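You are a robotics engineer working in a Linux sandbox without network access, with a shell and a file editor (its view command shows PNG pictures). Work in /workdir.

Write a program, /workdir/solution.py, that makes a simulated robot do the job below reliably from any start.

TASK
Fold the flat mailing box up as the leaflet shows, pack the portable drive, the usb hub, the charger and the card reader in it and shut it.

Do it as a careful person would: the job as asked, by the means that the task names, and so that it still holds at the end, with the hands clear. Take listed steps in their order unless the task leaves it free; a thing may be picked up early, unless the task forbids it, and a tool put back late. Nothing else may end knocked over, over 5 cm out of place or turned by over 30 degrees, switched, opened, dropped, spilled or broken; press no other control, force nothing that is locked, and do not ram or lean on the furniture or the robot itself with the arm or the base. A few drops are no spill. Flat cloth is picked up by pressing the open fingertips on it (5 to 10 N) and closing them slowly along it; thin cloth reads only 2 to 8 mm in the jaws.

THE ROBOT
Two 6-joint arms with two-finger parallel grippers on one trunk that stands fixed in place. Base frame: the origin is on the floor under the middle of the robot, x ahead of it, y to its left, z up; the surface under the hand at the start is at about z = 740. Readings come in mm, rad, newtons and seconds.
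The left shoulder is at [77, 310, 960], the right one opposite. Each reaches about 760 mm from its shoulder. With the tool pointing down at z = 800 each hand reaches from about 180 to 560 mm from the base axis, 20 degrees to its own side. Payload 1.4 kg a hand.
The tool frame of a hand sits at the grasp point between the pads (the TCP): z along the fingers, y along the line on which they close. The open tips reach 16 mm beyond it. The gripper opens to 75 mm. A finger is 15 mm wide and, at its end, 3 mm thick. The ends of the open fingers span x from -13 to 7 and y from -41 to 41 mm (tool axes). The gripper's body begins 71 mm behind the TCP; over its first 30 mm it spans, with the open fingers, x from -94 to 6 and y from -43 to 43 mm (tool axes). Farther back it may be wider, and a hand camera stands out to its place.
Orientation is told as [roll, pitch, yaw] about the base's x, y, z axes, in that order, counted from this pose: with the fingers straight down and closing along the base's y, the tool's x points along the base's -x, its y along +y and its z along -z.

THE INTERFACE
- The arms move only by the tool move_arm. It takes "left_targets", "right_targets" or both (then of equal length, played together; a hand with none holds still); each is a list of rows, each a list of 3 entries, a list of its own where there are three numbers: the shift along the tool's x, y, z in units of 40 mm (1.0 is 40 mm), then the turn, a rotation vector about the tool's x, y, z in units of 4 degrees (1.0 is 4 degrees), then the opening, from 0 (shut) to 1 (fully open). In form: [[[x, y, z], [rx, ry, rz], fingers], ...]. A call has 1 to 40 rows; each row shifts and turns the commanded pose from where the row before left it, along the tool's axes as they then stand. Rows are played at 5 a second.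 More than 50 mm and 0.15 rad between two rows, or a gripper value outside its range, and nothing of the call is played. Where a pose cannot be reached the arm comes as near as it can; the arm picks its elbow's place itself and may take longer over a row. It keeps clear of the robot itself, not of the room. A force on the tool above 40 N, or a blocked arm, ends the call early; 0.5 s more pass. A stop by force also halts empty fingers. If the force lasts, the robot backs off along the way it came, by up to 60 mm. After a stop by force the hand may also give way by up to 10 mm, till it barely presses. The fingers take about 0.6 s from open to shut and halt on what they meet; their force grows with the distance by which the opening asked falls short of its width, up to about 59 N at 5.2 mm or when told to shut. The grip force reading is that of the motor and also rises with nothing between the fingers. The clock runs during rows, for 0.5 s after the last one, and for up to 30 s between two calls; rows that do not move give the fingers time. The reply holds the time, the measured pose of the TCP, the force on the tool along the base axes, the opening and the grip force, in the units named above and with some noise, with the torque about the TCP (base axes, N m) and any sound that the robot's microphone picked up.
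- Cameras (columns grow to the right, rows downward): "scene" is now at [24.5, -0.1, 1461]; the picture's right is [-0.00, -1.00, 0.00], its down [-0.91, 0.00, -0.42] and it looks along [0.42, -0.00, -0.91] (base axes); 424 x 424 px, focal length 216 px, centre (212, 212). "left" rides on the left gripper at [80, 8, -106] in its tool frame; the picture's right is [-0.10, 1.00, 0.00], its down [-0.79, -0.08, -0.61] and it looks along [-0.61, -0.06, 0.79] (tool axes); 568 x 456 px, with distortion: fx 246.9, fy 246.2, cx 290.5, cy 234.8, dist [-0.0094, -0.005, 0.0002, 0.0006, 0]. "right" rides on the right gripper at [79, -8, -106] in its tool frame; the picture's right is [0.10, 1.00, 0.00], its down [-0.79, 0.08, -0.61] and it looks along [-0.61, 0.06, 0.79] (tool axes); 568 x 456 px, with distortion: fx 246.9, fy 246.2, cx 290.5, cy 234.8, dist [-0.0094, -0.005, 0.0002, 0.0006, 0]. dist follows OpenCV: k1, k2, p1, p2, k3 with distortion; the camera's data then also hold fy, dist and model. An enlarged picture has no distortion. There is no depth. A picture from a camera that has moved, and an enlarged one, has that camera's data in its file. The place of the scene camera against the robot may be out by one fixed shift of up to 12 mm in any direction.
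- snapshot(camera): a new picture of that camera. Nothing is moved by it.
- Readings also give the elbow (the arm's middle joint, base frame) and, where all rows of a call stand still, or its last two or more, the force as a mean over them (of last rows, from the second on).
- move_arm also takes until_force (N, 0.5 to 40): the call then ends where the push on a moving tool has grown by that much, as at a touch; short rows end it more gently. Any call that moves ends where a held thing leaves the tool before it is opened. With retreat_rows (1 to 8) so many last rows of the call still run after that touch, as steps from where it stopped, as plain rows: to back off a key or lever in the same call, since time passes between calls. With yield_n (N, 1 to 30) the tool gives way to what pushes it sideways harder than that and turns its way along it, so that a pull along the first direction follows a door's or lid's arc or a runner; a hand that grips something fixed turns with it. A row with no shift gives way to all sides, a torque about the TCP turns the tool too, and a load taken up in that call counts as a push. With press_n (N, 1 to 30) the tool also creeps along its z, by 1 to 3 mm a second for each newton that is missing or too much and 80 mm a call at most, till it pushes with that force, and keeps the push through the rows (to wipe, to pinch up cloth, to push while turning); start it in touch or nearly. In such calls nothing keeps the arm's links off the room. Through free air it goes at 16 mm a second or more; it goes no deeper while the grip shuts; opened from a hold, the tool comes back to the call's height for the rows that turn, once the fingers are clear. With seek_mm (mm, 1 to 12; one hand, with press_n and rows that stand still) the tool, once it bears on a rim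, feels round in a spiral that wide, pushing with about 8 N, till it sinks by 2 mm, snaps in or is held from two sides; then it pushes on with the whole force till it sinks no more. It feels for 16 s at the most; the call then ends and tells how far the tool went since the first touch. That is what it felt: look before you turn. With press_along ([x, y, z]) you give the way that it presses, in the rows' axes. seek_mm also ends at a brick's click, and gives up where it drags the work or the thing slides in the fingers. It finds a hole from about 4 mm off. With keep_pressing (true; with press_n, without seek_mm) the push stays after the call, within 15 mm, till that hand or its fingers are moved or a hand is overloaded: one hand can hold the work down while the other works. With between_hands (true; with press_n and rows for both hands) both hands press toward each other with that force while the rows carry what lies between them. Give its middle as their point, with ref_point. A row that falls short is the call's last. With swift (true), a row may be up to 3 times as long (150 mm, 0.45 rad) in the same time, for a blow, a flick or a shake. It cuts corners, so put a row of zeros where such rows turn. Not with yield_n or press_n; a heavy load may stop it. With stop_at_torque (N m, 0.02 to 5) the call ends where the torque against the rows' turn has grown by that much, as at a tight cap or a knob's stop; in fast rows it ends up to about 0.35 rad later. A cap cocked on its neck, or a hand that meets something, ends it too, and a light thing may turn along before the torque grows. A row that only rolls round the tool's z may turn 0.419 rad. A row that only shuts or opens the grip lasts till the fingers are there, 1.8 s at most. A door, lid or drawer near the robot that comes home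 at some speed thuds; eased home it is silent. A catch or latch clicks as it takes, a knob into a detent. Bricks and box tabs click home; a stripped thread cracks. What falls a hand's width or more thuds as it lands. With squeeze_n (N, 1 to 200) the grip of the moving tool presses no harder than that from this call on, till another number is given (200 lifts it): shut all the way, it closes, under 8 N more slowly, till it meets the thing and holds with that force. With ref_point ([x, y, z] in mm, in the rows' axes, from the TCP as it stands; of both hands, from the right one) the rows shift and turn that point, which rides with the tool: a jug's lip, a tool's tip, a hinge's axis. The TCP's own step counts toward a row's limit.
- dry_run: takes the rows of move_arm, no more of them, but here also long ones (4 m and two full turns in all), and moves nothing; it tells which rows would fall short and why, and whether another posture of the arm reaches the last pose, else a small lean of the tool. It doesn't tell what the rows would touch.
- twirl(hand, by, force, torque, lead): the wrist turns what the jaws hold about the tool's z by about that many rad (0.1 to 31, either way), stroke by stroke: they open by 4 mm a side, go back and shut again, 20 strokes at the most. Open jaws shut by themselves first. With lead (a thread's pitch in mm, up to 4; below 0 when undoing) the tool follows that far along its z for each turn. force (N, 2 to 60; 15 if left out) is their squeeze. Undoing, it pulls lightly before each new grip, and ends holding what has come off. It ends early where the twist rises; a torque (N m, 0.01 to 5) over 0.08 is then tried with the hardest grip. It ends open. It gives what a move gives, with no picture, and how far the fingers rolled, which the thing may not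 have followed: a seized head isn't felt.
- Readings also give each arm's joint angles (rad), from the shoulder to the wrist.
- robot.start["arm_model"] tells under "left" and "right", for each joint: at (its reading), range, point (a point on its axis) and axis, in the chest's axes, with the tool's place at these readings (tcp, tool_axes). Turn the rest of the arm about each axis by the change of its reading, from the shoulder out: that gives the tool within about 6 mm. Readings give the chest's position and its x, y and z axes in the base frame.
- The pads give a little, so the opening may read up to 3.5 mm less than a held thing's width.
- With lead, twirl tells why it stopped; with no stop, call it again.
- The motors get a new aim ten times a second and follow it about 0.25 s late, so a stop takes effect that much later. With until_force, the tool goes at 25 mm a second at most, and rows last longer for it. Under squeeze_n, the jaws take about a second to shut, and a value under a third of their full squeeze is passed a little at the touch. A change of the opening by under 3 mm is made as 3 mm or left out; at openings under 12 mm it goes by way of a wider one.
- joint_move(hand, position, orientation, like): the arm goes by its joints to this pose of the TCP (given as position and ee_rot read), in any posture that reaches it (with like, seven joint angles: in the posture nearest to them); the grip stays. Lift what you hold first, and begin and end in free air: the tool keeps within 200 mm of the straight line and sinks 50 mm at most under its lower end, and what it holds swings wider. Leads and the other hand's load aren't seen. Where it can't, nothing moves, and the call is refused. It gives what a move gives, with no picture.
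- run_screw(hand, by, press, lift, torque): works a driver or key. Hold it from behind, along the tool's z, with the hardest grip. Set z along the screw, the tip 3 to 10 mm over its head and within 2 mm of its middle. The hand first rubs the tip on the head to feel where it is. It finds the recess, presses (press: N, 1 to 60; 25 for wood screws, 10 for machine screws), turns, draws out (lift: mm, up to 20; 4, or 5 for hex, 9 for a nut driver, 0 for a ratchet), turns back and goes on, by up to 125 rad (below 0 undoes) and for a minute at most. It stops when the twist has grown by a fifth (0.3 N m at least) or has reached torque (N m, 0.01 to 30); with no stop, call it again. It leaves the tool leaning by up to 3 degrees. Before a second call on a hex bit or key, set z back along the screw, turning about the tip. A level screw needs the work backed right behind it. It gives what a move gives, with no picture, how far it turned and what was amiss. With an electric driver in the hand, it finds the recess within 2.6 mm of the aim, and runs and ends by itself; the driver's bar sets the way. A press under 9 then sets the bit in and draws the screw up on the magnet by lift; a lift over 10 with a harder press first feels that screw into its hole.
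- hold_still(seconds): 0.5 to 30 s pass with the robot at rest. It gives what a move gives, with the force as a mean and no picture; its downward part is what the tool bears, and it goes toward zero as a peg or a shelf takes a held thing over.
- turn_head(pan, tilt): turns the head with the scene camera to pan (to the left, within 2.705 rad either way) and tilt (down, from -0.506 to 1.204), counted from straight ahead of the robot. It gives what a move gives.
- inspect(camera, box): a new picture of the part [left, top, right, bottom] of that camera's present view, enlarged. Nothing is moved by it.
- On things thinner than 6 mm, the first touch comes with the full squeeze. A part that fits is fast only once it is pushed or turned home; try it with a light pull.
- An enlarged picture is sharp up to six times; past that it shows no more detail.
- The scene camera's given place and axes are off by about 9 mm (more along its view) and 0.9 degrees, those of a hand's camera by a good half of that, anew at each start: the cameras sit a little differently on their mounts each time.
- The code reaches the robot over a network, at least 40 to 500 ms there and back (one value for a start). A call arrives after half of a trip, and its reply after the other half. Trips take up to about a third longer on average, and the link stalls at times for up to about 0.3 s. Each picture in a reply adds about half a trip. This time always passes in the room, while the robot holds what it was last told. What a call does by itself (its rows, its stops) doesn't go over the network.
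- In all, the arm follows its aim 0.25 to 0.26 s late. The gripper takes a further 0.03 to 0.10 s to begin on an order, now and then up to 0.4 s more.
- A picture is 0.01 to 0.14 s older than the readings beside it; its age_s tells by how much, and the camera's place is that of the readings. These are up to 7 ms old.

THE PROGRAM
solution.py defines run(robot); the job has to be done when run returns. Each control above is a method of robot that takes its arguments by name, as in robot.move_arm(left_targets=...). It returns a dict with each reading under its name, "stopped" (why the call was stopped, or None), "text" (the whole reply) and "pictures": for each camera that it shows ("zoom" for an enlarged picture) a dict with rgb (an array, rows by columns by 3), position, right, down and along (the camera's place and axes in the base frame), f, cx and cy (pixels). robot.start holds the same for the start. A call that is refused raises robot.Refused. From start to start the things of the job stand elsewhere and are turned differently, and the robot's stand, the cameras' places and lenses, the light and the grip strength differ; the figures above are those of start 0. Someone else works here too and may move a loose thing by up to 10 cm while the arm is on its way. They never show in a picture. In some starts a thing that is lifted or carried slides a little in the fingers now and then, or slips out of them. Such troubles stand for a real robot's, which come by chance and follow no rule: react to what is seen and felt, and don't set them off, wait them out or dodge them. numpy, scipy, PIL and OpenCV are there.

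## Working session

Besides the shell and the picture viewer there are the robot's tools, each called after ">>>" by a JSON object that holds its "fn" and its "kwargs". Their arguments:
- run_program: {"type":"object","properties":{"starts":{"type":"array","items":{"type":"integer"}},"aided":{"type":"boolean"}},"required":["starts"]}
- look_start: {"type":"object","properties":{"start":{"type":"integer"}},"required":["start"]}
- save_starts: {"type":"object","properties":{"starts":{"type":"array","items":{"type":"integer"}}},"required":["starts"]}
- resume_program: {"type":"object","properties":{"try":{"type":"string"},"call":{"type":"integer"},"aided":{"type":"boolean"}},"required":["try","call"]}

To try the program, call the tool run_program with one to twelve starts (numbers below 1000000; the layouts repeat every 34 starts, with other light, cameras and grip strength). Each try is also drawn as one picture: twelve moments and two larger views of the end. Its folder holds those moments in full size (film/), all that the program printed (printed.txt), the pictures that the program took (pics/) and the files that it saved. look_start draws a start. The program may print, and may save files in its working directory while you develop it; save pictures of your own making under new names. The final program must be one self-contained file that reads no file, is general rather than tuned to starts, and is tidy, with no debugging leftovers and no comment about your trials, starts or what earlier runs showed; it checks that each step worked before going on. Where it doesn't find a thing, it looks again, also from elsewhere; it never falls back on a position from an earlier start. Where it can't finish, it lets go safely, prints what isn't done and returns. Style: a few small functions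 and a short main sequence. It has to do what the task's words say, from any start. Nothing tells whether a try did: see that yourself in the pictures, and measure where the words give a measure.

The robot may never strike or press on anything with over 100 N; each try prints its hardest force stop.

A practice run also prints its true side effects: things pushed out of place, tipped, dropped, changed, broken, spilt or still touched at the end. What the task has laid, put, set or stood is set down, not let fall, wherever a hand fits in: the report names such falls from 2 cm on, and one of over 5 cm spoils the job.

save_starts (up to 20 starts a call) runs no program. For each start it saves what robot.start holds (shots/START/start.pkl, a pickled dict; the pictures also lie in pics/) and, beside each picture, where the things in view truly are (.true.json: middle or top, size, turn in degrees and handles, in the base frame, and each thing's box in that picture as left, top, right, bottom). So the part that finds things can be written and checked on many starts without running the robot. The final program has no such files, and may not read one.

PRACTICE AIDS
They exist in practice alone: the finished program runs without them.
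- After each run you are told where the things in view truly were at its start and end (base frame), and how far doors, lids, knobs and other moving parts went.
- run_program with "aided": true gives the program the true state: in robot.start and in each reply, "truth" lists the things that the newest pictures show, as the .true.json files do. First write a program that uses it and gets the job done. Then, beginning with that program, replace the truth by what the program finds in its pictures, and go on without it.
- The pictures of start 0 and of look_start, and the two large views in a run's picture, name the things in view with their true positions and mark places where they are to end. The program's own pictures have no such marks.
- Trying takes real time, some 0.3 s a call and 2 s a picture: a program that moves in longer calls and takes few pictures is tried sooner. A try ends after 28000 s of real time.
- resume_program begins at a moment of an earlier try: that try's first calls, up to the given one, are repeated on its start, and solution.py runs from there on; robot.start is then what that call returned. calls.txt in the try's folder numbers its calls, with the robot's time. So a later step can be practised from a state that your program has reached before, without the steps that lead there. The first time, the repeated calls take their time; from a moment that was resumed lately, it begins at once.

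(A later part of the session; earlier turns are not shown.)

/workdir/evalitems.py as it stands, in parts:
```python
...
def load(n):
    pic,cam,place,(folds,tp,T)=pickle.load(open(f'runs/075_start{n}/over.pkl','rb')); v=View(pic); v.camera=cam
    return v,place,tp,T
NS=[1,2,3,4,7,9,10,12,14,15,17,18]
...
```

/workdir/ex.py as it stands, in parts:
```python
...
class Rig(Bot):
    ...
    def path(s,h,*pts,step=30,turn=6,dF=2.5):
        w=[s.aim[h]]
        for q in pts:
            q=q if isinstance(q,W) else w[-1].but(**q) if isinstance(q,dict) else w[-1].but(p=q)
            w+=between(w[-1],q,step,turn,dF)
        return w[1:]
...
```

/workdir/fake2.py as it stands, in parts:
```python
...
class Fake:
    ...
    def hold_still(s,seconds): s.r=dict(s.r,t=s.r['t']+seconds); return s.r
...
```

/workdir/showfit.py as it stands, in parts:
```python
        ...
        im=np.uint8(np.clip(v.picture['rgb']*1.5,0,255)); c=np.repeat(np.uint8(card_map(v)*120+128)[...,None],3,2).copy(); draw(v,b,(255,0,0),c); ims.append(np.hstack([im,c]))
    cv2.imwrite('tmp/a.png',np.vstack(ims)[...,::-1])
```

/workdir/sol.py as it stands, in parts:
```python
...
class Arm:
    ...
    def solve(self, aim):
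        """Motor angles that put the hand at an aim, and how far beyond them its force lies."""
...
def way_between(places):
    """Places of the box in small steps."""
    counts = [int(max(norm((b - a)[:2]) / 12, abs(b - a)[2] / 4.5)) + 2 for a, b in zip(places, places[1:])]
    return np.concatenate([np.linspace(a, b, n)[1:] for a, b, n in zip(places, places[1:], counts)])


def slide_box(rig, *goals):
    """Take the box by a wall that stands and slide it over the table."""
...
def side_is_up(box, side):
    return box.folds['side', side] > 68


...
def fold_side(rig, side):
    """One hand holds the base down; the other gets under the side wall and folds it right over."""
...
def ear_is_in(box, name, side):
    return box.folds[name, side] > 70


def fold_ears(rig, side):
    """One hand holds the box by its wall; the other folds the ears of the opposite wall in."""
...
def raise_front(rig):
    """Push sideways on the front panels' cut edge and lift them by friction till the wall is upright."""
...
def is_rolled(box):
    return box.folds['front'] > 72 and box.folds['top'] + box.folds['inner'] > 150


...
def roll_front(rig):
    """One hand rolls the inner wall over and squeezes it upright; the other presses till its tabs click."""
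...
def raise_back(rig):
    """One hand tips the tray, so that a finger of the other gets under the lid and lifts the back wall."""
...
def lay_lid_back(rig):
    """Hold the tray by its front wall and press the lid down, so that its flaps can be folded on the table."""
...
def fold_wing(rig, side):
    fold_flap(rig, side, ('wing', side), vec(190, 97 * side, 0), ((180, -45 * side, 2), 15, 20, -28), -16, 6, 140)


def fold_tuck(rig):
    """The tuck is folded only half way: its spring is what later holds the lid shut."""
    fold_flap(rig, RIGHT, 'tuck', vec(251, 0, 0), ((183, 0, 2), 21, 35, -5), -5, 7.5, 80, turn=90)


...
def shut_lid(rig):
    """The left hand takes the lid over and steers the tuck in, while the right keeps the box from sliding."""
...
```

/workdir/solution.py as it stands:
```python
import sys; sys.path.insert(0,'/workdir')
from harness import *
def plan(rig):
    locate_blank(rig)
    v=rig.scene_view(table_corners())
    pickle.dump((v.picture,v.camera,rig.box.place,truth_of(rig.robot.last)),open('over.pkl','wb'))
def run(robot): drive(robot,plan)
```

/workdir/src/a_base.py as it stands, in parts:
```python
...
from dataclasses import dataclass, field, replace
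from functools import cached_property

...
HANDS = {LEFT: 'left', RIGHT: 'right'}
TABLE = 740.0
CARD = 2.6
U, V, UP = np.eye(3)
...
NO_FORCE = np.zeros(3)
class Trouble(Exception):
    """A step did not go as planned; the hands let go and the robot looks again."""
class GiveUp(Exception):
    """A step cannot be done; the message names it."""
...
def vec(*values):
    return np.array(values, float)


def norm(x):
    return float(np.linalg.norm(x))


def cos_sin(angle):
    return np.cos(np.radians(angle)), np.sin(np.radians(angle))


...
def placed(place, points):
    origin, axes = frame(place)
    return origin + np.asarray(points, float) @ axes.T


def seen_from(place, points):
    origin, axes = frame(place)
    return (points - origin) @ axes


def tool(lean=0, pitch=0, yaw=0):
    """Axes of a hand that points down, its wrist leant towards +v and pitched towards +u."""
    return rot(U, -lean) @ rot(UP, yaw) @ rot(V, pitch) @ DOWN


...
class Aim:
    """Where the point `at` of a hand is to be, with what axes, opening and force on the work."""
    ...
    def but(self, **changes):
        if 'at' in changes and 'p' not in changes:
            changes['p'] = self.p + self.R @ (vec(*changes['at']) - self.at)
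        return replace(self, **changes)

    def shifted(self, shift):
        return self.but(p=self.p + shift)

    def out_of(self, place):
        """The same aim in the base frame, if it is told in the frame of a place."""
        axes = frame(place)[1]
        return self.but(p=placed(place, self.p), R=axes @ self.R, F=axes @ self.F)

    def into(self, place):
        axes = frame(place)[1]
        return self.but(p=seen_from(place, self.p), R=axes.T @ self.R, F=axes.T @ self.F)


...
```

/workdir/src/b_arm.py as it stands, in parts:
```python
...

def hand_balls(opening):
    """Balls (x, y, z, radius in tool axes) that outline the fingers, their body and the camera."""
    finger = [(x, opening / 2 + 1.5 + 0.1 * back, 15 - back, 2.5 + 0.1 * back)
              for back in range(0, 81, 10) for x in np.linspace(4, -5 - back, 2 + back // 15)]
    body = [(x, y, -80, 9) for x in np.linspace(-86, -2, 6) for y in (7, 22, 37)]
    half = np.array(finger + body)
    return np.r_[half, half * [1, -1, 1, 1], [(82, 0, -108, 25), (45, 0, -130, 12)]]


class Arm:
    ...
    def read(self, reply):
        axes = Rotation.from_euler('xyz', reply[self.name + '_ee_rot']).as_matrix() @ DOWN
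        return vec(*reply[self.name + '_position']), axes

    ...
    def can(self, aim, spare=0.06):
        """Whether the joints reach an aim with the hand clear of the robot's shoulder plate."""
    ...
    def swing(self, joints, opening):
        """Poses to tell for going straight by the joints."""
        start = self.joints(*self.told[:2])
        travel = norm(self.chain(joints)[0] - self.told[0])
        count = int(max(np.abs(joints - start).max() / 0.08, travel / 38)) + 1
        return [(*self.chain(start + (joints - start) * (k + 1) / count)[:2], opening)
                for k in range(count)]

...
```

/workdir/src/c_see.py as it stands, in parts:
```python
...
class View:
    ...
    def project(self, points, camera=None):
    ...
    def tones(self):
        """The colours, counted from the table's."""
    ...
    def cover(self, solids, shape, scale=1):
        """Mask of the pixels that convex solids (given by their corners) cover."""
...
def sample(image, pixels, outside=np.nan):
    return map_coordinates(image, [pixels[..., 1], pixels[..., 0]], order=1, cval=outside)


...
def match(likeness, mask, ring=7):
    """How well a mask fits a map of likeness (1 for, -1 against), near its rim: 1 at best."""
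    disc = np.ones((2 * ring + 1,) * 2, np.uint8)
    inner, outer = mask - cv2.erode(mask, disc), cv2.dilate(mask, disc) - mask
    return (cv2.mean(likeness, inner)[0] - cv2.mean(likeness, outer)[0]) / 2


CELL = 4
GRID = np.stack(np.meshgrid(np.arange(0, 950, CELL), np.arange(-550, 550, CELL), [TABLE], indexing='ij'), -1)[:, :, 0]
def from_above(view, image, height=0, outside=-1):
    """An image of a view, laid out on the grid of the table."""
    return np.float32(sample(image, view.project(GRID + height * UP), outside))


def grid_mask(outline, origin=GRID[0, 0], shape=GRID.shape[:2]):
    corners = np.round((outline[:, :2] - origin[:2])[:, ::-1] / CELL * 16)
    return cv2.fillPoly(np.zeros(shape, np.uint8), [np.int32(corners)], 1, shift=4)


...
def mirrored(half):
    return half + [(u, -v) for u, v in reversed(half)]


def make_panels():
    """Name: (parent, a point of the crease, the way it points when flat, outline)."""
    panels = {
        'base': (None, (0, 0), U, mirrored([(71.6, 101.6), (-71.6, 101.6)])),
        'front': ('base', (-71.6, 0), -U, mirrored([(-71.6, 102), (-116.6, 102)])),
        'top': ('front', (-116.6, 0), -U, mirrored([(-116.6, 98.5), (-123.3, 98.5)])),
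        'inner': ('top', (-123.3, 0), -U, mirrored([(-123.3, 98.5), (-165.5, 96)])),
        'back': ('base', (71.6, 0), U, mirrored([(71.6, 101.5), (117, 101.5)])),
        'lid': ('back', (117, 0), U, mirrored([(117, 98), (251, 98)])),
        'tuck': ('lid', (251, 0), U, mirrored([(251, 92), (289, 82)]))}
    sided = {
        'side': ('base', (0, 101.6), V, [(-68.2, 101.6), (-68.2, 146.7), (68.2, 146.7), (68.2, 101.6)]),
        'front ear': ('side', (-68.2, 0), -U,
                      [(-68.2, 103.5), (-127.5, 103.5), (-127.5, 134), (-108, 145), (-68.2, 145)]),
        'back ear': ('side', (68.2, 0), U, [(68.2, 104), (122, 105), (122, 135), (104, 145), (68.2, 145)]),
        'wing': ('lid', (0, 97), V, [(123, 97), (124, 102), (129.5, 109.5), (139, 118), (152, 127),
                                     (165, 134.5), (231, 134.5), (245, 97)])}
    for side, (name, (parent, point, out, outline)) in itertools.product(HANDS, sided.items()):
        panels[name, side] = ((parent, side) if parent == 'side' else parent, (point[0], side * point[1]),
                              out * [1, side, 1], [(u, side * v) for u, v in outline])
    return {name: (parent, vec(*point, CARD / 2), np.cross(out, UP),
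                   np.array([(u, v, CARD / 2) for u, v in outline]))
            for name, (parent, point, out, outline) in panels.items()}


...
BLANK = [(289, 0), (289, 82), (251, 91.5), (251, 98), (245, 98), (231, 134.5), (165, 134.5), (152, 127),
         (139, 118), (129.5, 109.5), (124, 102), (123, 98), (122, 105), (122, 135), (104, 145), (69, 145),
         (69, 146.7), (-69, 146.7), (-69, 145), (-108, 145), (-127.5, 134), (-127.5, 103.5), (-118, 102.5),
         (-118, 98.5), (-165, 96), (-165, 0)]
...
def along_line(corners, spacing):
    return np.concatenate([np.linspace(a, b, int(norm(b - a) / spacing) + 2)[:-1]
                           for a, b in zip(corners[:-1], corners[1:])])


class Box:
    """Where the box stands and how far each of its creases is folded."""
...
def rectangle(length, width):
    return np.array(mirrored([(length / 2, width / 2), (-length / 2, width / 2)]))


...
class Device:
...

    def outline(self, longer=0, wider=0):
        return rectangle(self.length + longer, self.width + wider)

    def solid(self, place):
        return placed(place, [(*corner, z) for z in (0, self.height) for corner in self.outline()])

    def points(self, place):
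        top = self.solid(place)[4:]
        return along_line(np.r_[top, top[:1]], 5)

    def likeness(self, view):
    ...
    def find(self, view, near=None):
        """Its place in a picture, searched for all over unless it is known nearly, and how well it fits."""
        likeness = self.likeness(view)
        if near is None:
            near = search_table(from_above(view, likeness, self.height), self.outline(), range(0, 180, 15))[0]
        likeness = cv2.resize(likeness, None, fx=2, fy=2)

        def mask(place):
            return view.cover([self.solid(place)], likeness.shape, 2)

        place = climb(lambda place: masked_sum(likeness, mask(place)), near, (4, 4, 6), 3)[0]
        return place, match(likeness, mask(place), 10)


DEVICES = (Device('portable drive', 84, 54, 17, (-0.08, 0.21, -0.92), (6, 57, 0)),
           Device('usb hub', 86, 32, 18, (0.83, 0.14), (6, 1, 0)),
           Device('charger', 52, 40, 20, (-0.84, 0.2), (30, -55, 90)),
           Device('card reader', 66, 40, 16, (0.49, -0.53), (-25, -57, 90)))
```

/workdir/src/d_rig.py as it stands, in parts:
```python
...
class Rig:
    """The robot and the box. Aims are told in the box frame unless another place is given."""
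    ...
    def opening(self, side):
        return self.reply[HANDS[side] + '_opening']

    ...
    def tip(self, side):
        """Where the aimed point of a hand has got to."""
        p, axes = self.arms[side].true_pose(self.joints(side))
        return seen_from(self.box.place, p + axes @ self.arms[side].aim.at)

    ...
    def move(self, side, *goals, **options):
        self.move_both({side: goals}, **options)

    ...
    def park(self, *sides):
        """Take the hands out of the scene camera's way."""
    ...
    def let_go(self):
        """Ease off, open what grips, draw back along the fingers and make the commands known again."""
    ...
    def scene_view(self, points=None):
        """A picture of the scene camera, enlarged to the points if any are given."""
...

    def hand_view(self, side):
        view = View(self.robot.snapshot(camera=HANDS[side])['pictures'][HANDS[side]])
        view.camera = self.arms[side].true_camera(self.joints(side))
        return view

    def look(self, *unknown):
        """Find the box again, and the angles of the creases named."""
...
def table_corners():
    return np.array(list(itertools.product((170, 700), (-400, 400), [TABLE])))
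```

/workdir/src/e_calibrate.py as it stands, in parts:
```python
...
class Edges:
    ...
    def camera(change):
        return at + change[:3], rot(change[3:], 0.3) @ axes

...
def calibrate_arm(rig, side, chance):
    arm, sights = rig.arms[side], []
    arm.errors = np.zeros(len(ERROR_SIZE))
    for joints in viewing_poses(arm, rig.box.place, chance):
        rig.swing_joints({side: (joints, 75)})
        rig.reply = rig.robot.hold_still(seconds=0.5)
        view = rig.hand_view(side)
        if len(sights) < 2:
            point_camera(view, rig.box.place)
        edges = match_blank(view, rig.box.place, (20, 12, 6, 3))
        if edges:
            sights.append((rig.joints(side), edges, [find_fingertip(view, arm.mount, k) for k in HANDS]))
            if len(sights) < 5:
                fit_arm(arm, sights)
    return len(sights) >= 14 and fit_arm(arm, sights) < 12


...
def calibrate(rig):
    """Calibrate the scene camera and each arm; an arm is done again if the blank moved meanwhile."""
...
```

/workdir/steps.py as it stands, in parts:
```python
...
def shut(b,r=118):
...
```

```bash
cd /workdir; cat > src/h_items.py <<'E'
# ------------------------------------------------------------------------------------ packing

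HOVER, OVER_DEVICES, OVER_WALL = 100, 27, 53
TRAY = dict.fromkeys(['front', 'top', 'inner', *itertools.product(('side', 'front ear', 'back ear'), HANDS)], 90)


def find_device(rig, device, view):
    """Look for a device in the scene camera's picture, then with each hand's camera."""
    place, score = device.find(view)
    for side, x in itertools.product(HANDS, (330, 420)):
        if score < 0.55:
            rig.swing({side: Aim((x, 140 * side, TABLE + 170), tool(0, 20), 75).into(rig.box.place)})
            place, score = device.find(rig.hand_view(side))
            rig.park()
    if score < 0.55:
        raise GiveUp(f'finding the {device.name}')
    return place


class Table:
    """Where the devices are, where the table is bare, and where other things stand on it."""

    def __init__(self, rig):
        view = rig.scene_view(table_corners())
        self.places = {device: find_device(rig, device, view) for device in DEVICES}
        hue, blue, light = (cv2.blur(from_above(view, view.tones[..., k], 0, 9), (3, 3)) for k in range(3))
        shown = view.cover([device.solid(place) for device, place in self.places.items()], view.light.shape)
        ours = cv2.dilate(from_above(view, shown, 0, 0), np.ones((7, 7))) > 0
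        self.bare = (abs(hue) < 0.05) & (abs(blue) < 0.055) & (light > -0.4)
        self.clutter = np.float32(((blue > 0.13) | (blue < -0.45) | (hue > 0.4)) & ~ours & (light < 2))

    def mask(self, device):
        return grid_mask(device.solid(self.places[device])[:4])

    def brushes(self, aim):
        """How much of a hand comes down among the other things."""
        points, radii = hand_points(aim)
        depth = np.clip(1 - (points[:, 2] - radii - TABLE) / 92, 0, 1)
        return sample(self.clutter, (points - GRID[0, 0])[:, 1::-1] / CELL, 0) @ depth

    def spots(self, rig, device, taken):
        """Bare places outside a mask where a device has room whichever way it is turned, the nearest first."""
        free = (self.bare | cv2.dilate(self.mask(device), np.ones((5, 5)))) & (taken == 0)
        front = min(rig.box.place[0] - 100, *(place[0] for place in self.places.values()))
        room = CELL * cv2.distanceTransform(np.uint8(free), cv2.DIST_L2, 5) - np.hypot(device.length, device.width) / 2
        handy = np.min([np.linalg.norm((GRID - arm.base)[..., :2], axis=-1) for arm in rig.arms.values()], 0) < 470
        points = GRID[::3, ::3][((room > 4) & handy & (GRID[..., 0] > front))[::3, ::3]]
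        place = self.places[device]
        points = sorted(points, key=lambda point: norm((point - place)[:2]))
        return [vec(x, y, place[2] + turn) for x, y, _ in points[:150:3] for turn in (0, -40, 40, -80, 80)]


def hand_points(aim):
    balls = hand_balls(aim.g)
    return aim.p + (balls[:, :3] - aim.at) @ aim.R.T, balls[:, 3]


def is_inside(box, device, place):
    return np.all(abs(seen_from(box.place, device.solid(place))[:, :2]) < (72, 105))


def slots(box, device, place):
    """Places in the box for a device that now lies at a place, its own slot first."""
    turn = (box.place[2] + device.slot[2] - place[2] + 90) % 180 - 90
    shifts = sorted(itertools.product(range(-24, 25, 4), repeat=2), key=norm)
    return [vec(*placed(box.place, np.add(device.slot, (*shift, 0)) * (1, 1, 0))[:2], place[2] + option)
            for shift in shifts for option in (turn, turn - np.copysign(180, turn))]


def carry_legs(box, device, start, goal):
    """Legs of (x, y, yaw, height) for a device: low all the way, but for where it crosses the box's wall."""
    stops = [(*start, CARD * is_inside(box, device, start)), (*start, OVER_DEVICES)]
    if is_inside(box, device, goal) and not is_inside(box, device, start):
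        gate = (*placed(box.place, (0, np.copysign(170, seen_from(box.place, start)[1]), 0))[:2], goal[2])
        stops += [(*gate, OVER_DEVICES), (*gate, OVER_WALL), (*goal, OVER_WALL)]
    else:
        stops += [(*goal, OVER_DEVICES)]
    stops = np.array(stops + [(*goal, CARD * is_inside(box, device, goal))])
    counts = [int(max(norm((b - a)[:2]) / 22, abs(b - a)[2] / 5.9, abs(b - a)[3] / 12)) + 2
              for a, b in zip(stops, stops[1:])]
    return [np.linspace(a, b, count) for a, b, count in zip(stops, stops[1:], counts)]


def holding(grip, stop, rise=0):
    return grip.shifted((stop[3] + rise) * UP).out_of(stop)


def grips(rig, table, device, skews):
    """Hands and aims in a device's frame for taking it, the most upright and the least hemmed in first."""
    place, found = table.places[device], []
    for side, turn, skew, pitch, along in itertools.product(HANDS, (0, 180), skews, range(-40, 41, 10), (0, -12, 12)):
        c, s = cos_sin(abs(skew))
        across = (device.width + 15 * s) / c
        grip = Aim((along, 0, 4 + abs(pitch) / 8), tool(0, pitch, turn + skew), min(across + 22, 75), at=(-3, 0, 16))
        if across < 67:
            cost = abs(pitch) / 10 + abs(skew) / 5 + abs(along) / 6 + norm((place - rig.arms[side].base)[:2]) / 50
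            found.append((cost + table.brushes(grip.out_of(place)), side, grip))
    return [(side, grip) for _, side, grip in sorted(found, key=lambda option: option[0])]


def plan_carry(rig, table, box, device, goals, skews=(0,)):
    """A hand, a grip and one of the goals, such that the hand reaches all the way and nothing is hit."""
    start, walls = table.places[device], box.points()
    others = [other.points(place) for other, place in table.places.items() if other != device]
    obstacles = cKDTree(np.concatenate([walls[walls[:, 2] > TABLE + 6], *others]))

    def hand_fits(side, aim):
        points, radii = hand_points(aim)
        return (rig.arms[side].can(aim, 0.08) and min(points[:, 2] - radii) > TABLE
                and min(obstacles.query(points)[0] - radii) > 1)

    def device_fits(stop):
        return obstacles.query(device.points(stop) + stop[3] * UP)[0].min() > 4.5

    takes = (take for take in grips(rig, table, device, skews)
             if all(hand_fits(take[0], holding(take[1], (*start, 0), rise)) for rise in (0, 30, 60, HOVER)))
    takes = list(itertools.islice(takes, 14))
    for goal in goals if takes else ():
        legs = carry_legs(box, device, start, goal)
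        stops = np.concatenate(legs[1:])[::-1]
        if all(map(device_fits, stops[:-2])):
            for side, grip in takes:
                held = grip.but(g=device.width + 8)
                if (table.brushes(holding(held, stops[0])) < 1 and hand_fits(side, holding(held, stops[0], HOVER))
                        and all(hand_fits(side, holding(held, stop)) for stop in stops)):
                    return side, grip, goal
    return None


def take(rig, device, side, grip, place):
    """Check from above that a device is still at its place and close the fingers on it; tell where it lay."""
    rig.swing({side: holding(grip.but(g=75), (*place, HOVER)).into(rig.box.place)})
    seen, score = device.find(rig.hand_view(side), place)
    if score < 0.5 or norm((seen - place)[:2]) > 15 or abs(seen[2] - place[2]) > 20:
        raise Trouble('it is not where it was')
    aim = holding(grip, (*seen, CARD * is_inside(rig.box, device, seen))).into(rig.box.place)
    rig.move(side, aim.shifted(30 * UP))
    rig.move(side, aim, step=10, slack=8)
    rig.move(side, dict(g=0))
    if not device.width - 5 < rig.opening(side) < grip.g - 8:
        raise Trouble('the fingers missed it')
    return seen


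def carry(rig, table, device, side, grip, goal):
    """Move a device and set it down; if something is in the way, it goes back to where it lay."""
    legs = carry_legs(rig.box, device, take(rig, device, side, grip, table.places[device]), goal)
    done = []
    for leg in legs:
        rig.move(side, *[holding(grip.but(g=0), stop).into(rig.box.place) for stop in leg[1:]], slack=99)
        done = [*leg[::-1], *done]
        if norm(rig.aim(side).p - rig.tip(side)) > 9:
            rig.move(side, *[holding(grip.but(g=0), stop).into(rig.box.place) for stop in done])
            break
    rig.move(side, dict(F=-2 * UP))
    rig.move(side, *[dict(g=rig.opening(side) + 8)] * 3, dict(F=NO_FORCE))
    rig.move(side, rig.aim(side).p + 55 * UP, rig.aim(side).p + HOVER * UP, step=20)


def work_area(box, first, work):
    """Mask of the table that the box and the fingers need, from where the box is now to its work place."""
    blank, area = np.array([(u, v, 0) for u, v in mirrored(BLANK)]), 0
    parts = [(place, blank) for place in (box.place, *way_between([box.place, work]))]
    fingers = [(work, 183, -135), (work, 10, -147 * first)]
    for place, u, v in fingers + [(box.place, 10, 147 * first)] * (not side_is_up(box, first)):
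        parts.append((place, [(u + du, v + dv, 0) for du, dv in rectangle(50, 70)]))
    for place, outline in parts:
        area = area | grid_mask(placed(place, outline))
    return cv2.dilate(area, np.ones((3, 3)))


def choose_work(rig):
    """The side wall to begin with, and the work place in good reach that has the fewest devices in its way."""
    table, (x, y, _) = Table(rig), rig.box.place
    first = min(HANDS, key=lambda side: norm(placed(rig.box.place, 147 * side * V) - rig.arms[side].base))

    def cost(work):
        area = work_area(rig.box, first, work)
        blocked = sum(np.any(table.mask(device) & area) for device in DEVICES)
        return blocked + abs(work[1] - y) / 200 + np.sum(table.clutter * area * (GRID[..., 0] > 230)) / 50

    return first, min((vec(np.clip(x, 351, 372), across, 0) for across in (-50, -25, 0, 25)), key=cost)


def clear_way(rig, first, work):
    """Move aside the devices that lie in the way, and fetch those that could not be packed from where they lie."""
    tray = Box(work, TRAY | dict(back=38))
    for _ in range(10):
        table, area = Table(rig), work_area(rig.box, first, work)
        plans = ((device, plan_carry(rig, table, rig.box, device, table.spots(rig, device, cv2.dilate(area, None)),
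                                     (0, -20, 20, -40, 40)))
                 for device, place in table.places.items()
                 if np.any(table.mask(device) & area)
                 or not plan_carry(rig, table, tray, device, slots(tray, device, place)[:2]))
        device, plan = next((found for found in plans if found[1]), (None, None))
        if not plan:
            return
        attempt(rig, f'moving the {device.name} aside', lambda: carry(rig, table, device, *plan))


def pack(rig, device):
    """Put a device in the box, by way of a handier place if need be."""
    for _ in range(6):
        table = Table(rig)
        place = table.places[device]
        if is_inside(rig.box, device, place):
            return
        plan = (plan_carry(rig, table, rig.box, device, slots(rig.box, device, place))
                or plan_carry(rig, table, rig.box, device,
                              table.spots(rig, device, cv2.dilate(table.mask(device), None)), (0, -20, 20, -40, 40)))
        if plan:
            attempt(rig, f'packing the {device.name}', lambda: carry(rig, table, device, *plan))
    raise GiveUp(f'packing the {device.name}')


E
python3 - <<'E'
s=open('/workdir/src/c_see.py').read()
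s=s.replace('''        top = self.solid(place)[4:]
        return along_line(np.r_[top, top[:1]], 5)
''','''        across = [np.linspace(-size / 2, size / 2, int(size / 6) + 2) for size in (self.length, self.width)]
        return placed(place, np.stack(np.meshgrid(*across, (2, 9, self.height)), -1).reshape(-1, 3))
''')
s=s.replace('''    def outline(self, longer=0, wider=0):
        return rectangle(self.length + longer, self.width + wider)
''','''    def outline(self):
        return rectangle(self.length, self.width)
''')
s=s.replace('''        return place, match(likeness, mask(place), 10)''','''        pixels = view.project(self.solid(place))
        is_whole = np.all((pixels > 5) & (pixels < np.subtract(view.light.shape[::-1], 5)))
        return place, match(likeness, mask(place), 10) * is_whole''')
open('/workdir/src/c_see.py','w').write(s)
s=open('/workdir/src/b_arm.py').read()
s=s.replace("opening / 2 + 1.5 + 0.1 * back, 15 - back, 2.5 + 0.1 * back","opening / 2 + 2, 15 - back, 2.5 + 0.04 * back").replace('def hand_balls','@lru_cache(maxsize=64)\ndef hand_balls')
open('/workdir/src/b_arm.py','w').write(s)
s=open('/workdir/src/a_base.py').read()
s=s.replace('import cached_property','import cached_property, lru_cache')
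open('/workdir/src/a_base.py','w').write(s)
s=open('/workdir/src/d_rig.py').read()
s=s.replace('''    def hand_view(self, side):
''','''    def hand_view(self, side):
        self.reply = self.robot.hold_still(seconds=0.5)
''')
s=s.replace("itertools.product((170, 700), (-400, 400), [TABLE])","itertools.product((200, 700), (-410, 410), [TABLE])")
s=s.rstrip('\n')+'''


def attempt(rig, what, act, unknown=()):
    """Try a step, let go if it goes wrong, and look at the box afterwards."""
    try:
        act()
    except Trouble as trouble:
        print(f'{what}: {trouble}')
        rig.let_go()
    rig.look(*unknown)


'''
open('/workdir/src/d_rig.py','w').write(s)
s=open('/workdir/src/e_calibrate.py').read()
s=s.replace("        rig.reply = rig.robot.hold_still(seconds=0.5)\n","")
open('/workdir/src/e_calibrate.py','w').write(s)
E
cat > src/j_main.py <<'E'
# ------------------------------------------------------------------------------------ the job

ROOMY, TURNING, TURNED = vec(345, -10, 0), vec(345, 25, -45), vec(380, 60, -90)


def ensure(rig, what, is_done, act, unknown=(), tries=4):
    """Do a step and look at its result; do it again if it did not work."""
    for _ in range(tries):
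        if not is_done():
            attempt(rig, what, act, unknown)
    if not is_done():
        raise GiveUp(what)


def keep_at(rig, *way):
    def is_there():
        return norm((rig.box.place - way[-1])[:2]) < 12 and abs(rig.box.place[2] - way[-1][2]) < 5
    ensure(rig, 'sliding the box into place', is_there, lambda: slide_box(rig, *way))


def fold_tray(rig, first, work):
    """Steps 1 to 6 of the leaflet."""
    box, folds = rig.box, rig.box.folds
    for side in (first, -first):
        clear_way(rig, first, work)
        ensure(rig, 'folding the side walls up', lambda: side_is_up(box, side), lambda: fold_side(rig, side),
               [('side', side), ('front ear', side), ('back ear', side)])
        clear_way(rig, first, work)
        keep_at(rig, work)
    for side in HANDS:
        ears = [('front ear', side), ('back ear', side)]
        ensure(rig, 'folding the ears in', lambda: all(ear_is_in(box, *ear) for ear in ears),
               lambda: fold_ears(rig, side), [*ears, ('side', side)])
        keep_at(rig, work)
    ensure(rig, 'folding the front wall up', lambda: folds['front'] > 36, lambda: raise_front(rig), ['front'])
    keep_at(rig, work)
    ensure(rig, 'rolling the inner wall over', lambda: is_rolled(box), lambda: roll_front(rig), ['front'])
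    clear_way(rig, first, work)
    ensure(rig, 'folding the back wall up', lambda: folds['back'] > 28, lambda: raise_back(rig), ['back', 'lid'])


def shut_box(rig):
    """Steps 7 and 8 of the leaflet."""
    folds = rig.box.folds
    keep_at(rig, ROOMY)
    ensure(rig, 'laying the lid back', lambda: folds['back'] < 22, lambda: lay_lid_back(rig), ['back', 'lid'])
    for side in HANDS:
        ensure(rig, 'folding the lid wings', lambda: folds['wing', side] > 86, lambda: fold_wing(rig, side),
               [('wing', side), 'back'])
    keep_at(rig, TURNING, TURNED)
    ensure(rig, 'folding the tuck flap', lambda: folds['tuck'] > 36, lambda: fold_tuck(rig), ['tuck', 'back'])
    ensure(rig, 'shutting the lid', lambda: folds['back'] + folds['lid'] > 167, lambda: shut_lid(rig),
           ['back', 'lid'])


def run(robot):
    rig = Rig(robot)
    try:
        calibrate(rig)
        fold_tray(rig, *choose_work(rig))
        for device in DEVICES:
            pack(rig, device)
        shut_box(rig)
        print('The box is folded, packed and shut.')
    except (GiveUp, Trouble, robot.Refused) as reason:
        print(f'Not done: {reason}, and the steps after it.')
        rig.let_go()
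E
./build.sh; cat > evalplan.py <<'E'
"""offline: staging and packing plans on the saved overviews (pictures are repainted after each move)"""
from evalitems import *
import fake2,sol,copy
ims=[]
for n in (NS if len(sys.argv)<2 else map(int,sys.argv[1:])):
    v,place,tp,T=load(n); rig=Rig(fake2.Fake(n)); rig.box=Box(place); t0=time.time()
    rig.scene_view=lambda *a:v
    sol.Table=Table; table=Table(rig); off=(tp-place)*[1,1,0]
    # shift everything to the true frame
    k=np.round(off[:2]/CELL).astype(int); rig.box.place=place+off
    table.bare=np.roll(table.bare,k,(0,1)); table.clutter=np.roll(table.clutter,k,(0,1)); table.places={d:p+off for d,p in table.places.items()}
    sol.Table=lambda rig:table; log=[]; old=dict(table.places); moves=[]
    def fake_carry(rig,table,d,side,grip,goal):
        p=table.places[d]; pitch=np.degrees(np.arccos(-grip.R[2,2])); skew=(np.degrees(np.arctan2(grip.R[0,1],grip.R[1,1]))+90)%180-90
        log.append(f"{d.name.split()[-1][:3]}{'L' if side>0 else 'R'} p{pitch:.0f}"+(f' s{skew:.0f}' if abs(skew)>1 else '')+(f' a{grip.p[0]:.0f}' if grip.p[0] else '')+(f" b{table.brushes(grip.out_of(p)):.1f}" if table.brushes(grip.out_of(p))>0.05 else '')+(f' ->{goal[0]:.0f},{goal[1]:.0f}' if not is_inside(rig.box,d,goal) else f" off{norm(seen_from(rig.box.place,goal)[:2]-d.slot[:2]):.0f}")+f' t{goal[2]-p[2]:.0f}')
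        table.bare=table.bare|(cv2.dilate(table.mask(d),np.ones((7,7)))>0); table.places[d]=goal; table.bare&=cv2.dilate(table.mask(d),np.ones((7,7)))==0; moves.append((d,p,goal))
    sol.carry=fake_carry; rig.look=lambda *a:None
    bare0=table.bare.copy()
    first,work=choose_work(rig); area=work_area(rig.box,first,work); clear_way(rig,first,work)
    left=[d.name for d in DEVICES if np.any(table.mask(d)&area)]; staged=dict(table.places)
    log.append('||'); rig.box=Box(work,TRAY|dict(back=38))
    try:
        for d in DEVICES: pack(rig,d)
    except GiveUp as e: log.append(repr(e))
    print(n,HANDS[first],work[:2],'; '.join(log),'STILL' if left else '',left or '',f'{time.time()-t0:.0f}s')
    im=np.dstack([bare0*110+area*70,bare0*110+table.clutter*0,bare0*110+table.clutter*140]).astype(np.uint8)
    for d in DEVICES:
        im[grid_mask(d.solid(old[d])[:4])>0]=(0,200,200); im[grid_mask(d.solid(staged[d])[:4])>0]=(0,255,0)
    im=np.ascontiguousarray(im[::-1,::-1][40:205,20:255]); cv2.putText(im,str(n),(3,15),0,0.5,(255,255,255)); ims.append(im)
while len(ims)%4: ims.append(0*ims[0])
cv2.imwrite('tmp/a.png',cv2.resize(np.vstack([np.hstack(ims[i:i+4]) for i in range(0,len(ims),4)]),None,fx=1.5,fy=1.5))
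E
python3 evalplan.py
```

```text
1682 sol.py
1 left [372.  25.] ||; driL p0 off0 t-81; hubL p0 off0 t81; chaR p0 off0 t98; reaR p0 a-12 off0 t-36   2s
2 right [372. -50.] hubL p40 s-20 ->504,158 t0; chaR p30 ->528,-334 t0; ||; driL p0 off0 t48; hubL p10 b0.1 off0 t-87; chaR p0 off0 t-21; reaR p0 off0 t16   5s
3 left [351.   0.] ||; driL p0 off0 t86; hubL p20 b0.1 off0 t33; chaR p0 off0 t45; reaR p20 off0 t87   3s
4 right [372. -50.] hubL p30 ->372,242 t0; ||; driL p0 off0 t44; hubL p0 b0.3 off0 t-48; chaR p0 off0 t69; reaR p0 off0 t146   4s
7 right [372. -50.] driL p0 ->348,206 t0; ||; driL p0 off0 t54; GiveUp('packing the usb hub') STILL ['usb hub'] 7s
9 right [372.   0.] ||; driL p0 b0.7 off0 t8; hubL p20 off0 t-15; chaR p0 off0 t21; reaR p0 off0 t18   3s
10 right [351. -50.] driL p0 ->264,158 t0; ||; driL p0 off0 t68; GiveUp('packing the usb hub') STILL ['usb hub'] 7s
12 left [356. -25.] hubL p10 ->408,206 t0; reaR p30 s20 ->528,-262 t0; ||; driL p0 b0.4 off0 t-74; hubL p0 off0 t-10; chaR p20 off0 t-68; reaR p0 off0 t-4   5s
14 right [372. -50.] ||; driL p0 off0 t36; GiveUp('packing the usb hub')   7s
15 right [351.   0.] ||; driL p0 off0 t14; hubL p0 off0 t-11; chaR p0 off0 t126; reaR p0 off0 t-4   3s
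17 left [372.  25.] chaR p0 ->384,-214 t0; ||; driL p0 off0 t-3; hubL p30 off0 t-8; chaR p0 off0 t0; reaR p10 off0 t111   4s
18 left [372.  25.] reaR p0 ->492,-190 t0; ||; driL p0 off0 t-15; hubL p10 off0 t-22; chaR p0 off0 t-29; reaR p0 off0 t16   4s
```

View /workdir/tmp/a.png

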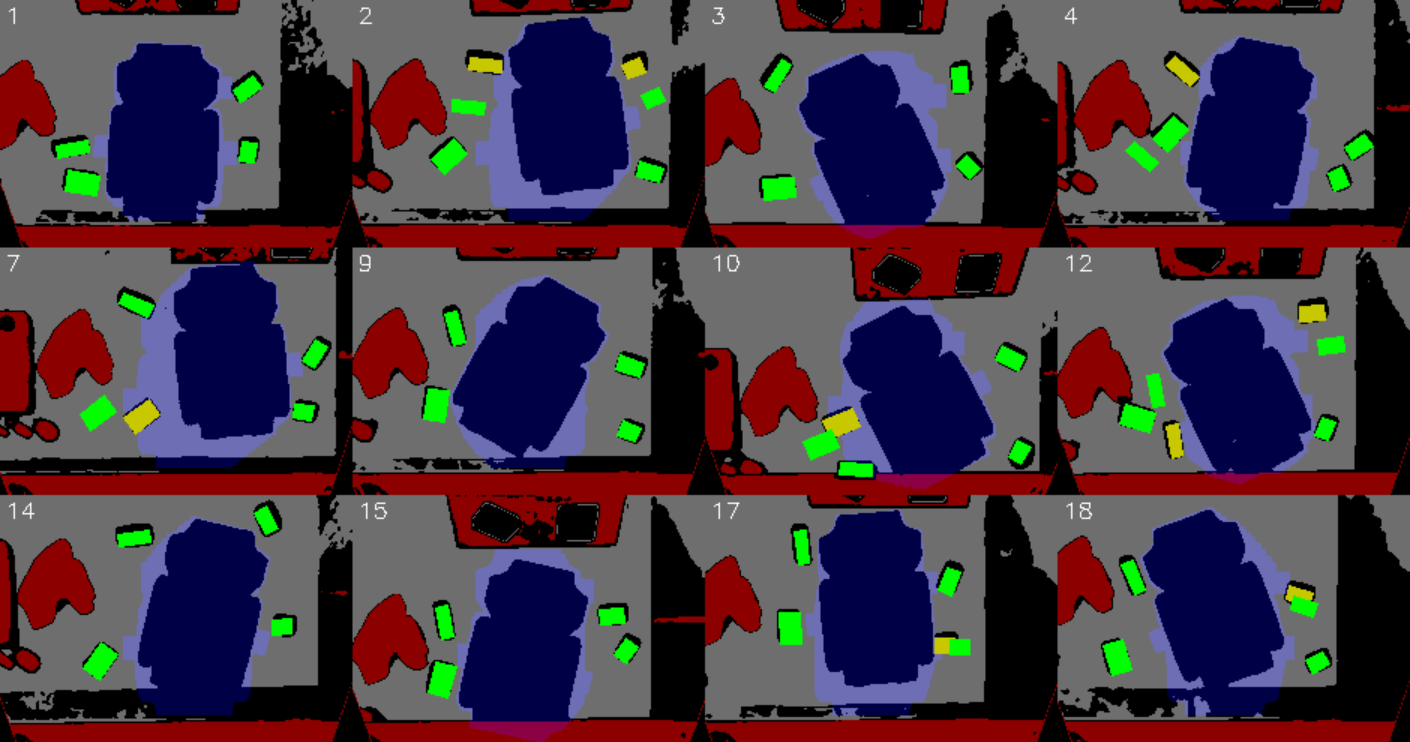

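```bash
cd /workdir; cat > tmp/t.py <<'E'
import sys; sys.path.insert(0,'/workdir')
from evalitems import *
import fake2
rig=Rig(fake2.Fake(0))
def reach(side,aim): 
    j,_,room=rig.arms[side].solve(aim); return room,rig.arms[side].can(aim,0.08)
for name,d,place in (('7',DEVICES[1],(635,104,66)),('14',DEVICES[1],(674,106,95)),('14r',DEVICES[3],(714,-245,24)),('10',DEVICES[1],(197,65,89))):
    out=[]
    for side,turn,skew,pitch,along in itertools.product(HANDS,(0,180),(0,-20,20,-40,40),range(-50,51,10),(0,-12,12,-24,24)):
        g=Aim((along,0,4+abs(pitch)/8),tool(0,pitch,turn+skew),60,at=(-3,0,16))
        r=[reach(side,holding(g,(*place,h))) for h in (0,60,100)]
        p,rad=hand_points(holding(g,(*place,0)))
        if r[0][1] and min(p[:,2]-rad)>TABLE: out.append((abs(pitch)/10+abs(skew)/5+abs(along)/6,side,turn,skew,pitch,along,[f'{x:.2f}{"" if c else "!"}' for x,c in r]))
    print(name,len(out),*sorted(out)[:4],sep='\n   ')
E
python3 tmp/t.py
```

```text
7
   6
   (12.0, 1, 0, -40, -40, 0, ['0.35', '0.26', '0.10'])
   (14.0, 1, 0, -40, -40, -12, ['0.34', '0.24', '0.07!'])
   (14.0, 1, 0, -40, -40, 12, ['0.36', '0.27', '0.12'])
   (16.0, 1, 0, -40, -40, -24, ['0.32', '0.22', '0.03!'])
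14
   4
   (12.0, 1, 180, 40, -40, 0, ['0.18', '0.06!', '-0.21!'])
   (14.0, 1, 180, 40, -40, -12, ['0.10', '-0.08!', '-0.21!'])
   (14.0, 1, 180, 40, -40, 12, ['0.24', '0.14', '-0.13!'])
   (16.0, 1, 180, 40, -40, 24, ['0.29', '0.20', '0.02!'])
14r
   8
   (4.0, -1, 0, 0, -40, 0, ['0.08', '-0.13!', '-0.21!'])
   (6.0, -1, 0, 0, -40, -12, ['0.30', '0.21', '0.04!'])
   (8.0, -1, 0, -20, -40, 0, ['0.24', '0.15', '-0.08!'])
   (8.0, -1, 0, 0, -40, -24, ['0.45', '0.38', '0.27'])
10
   0
```

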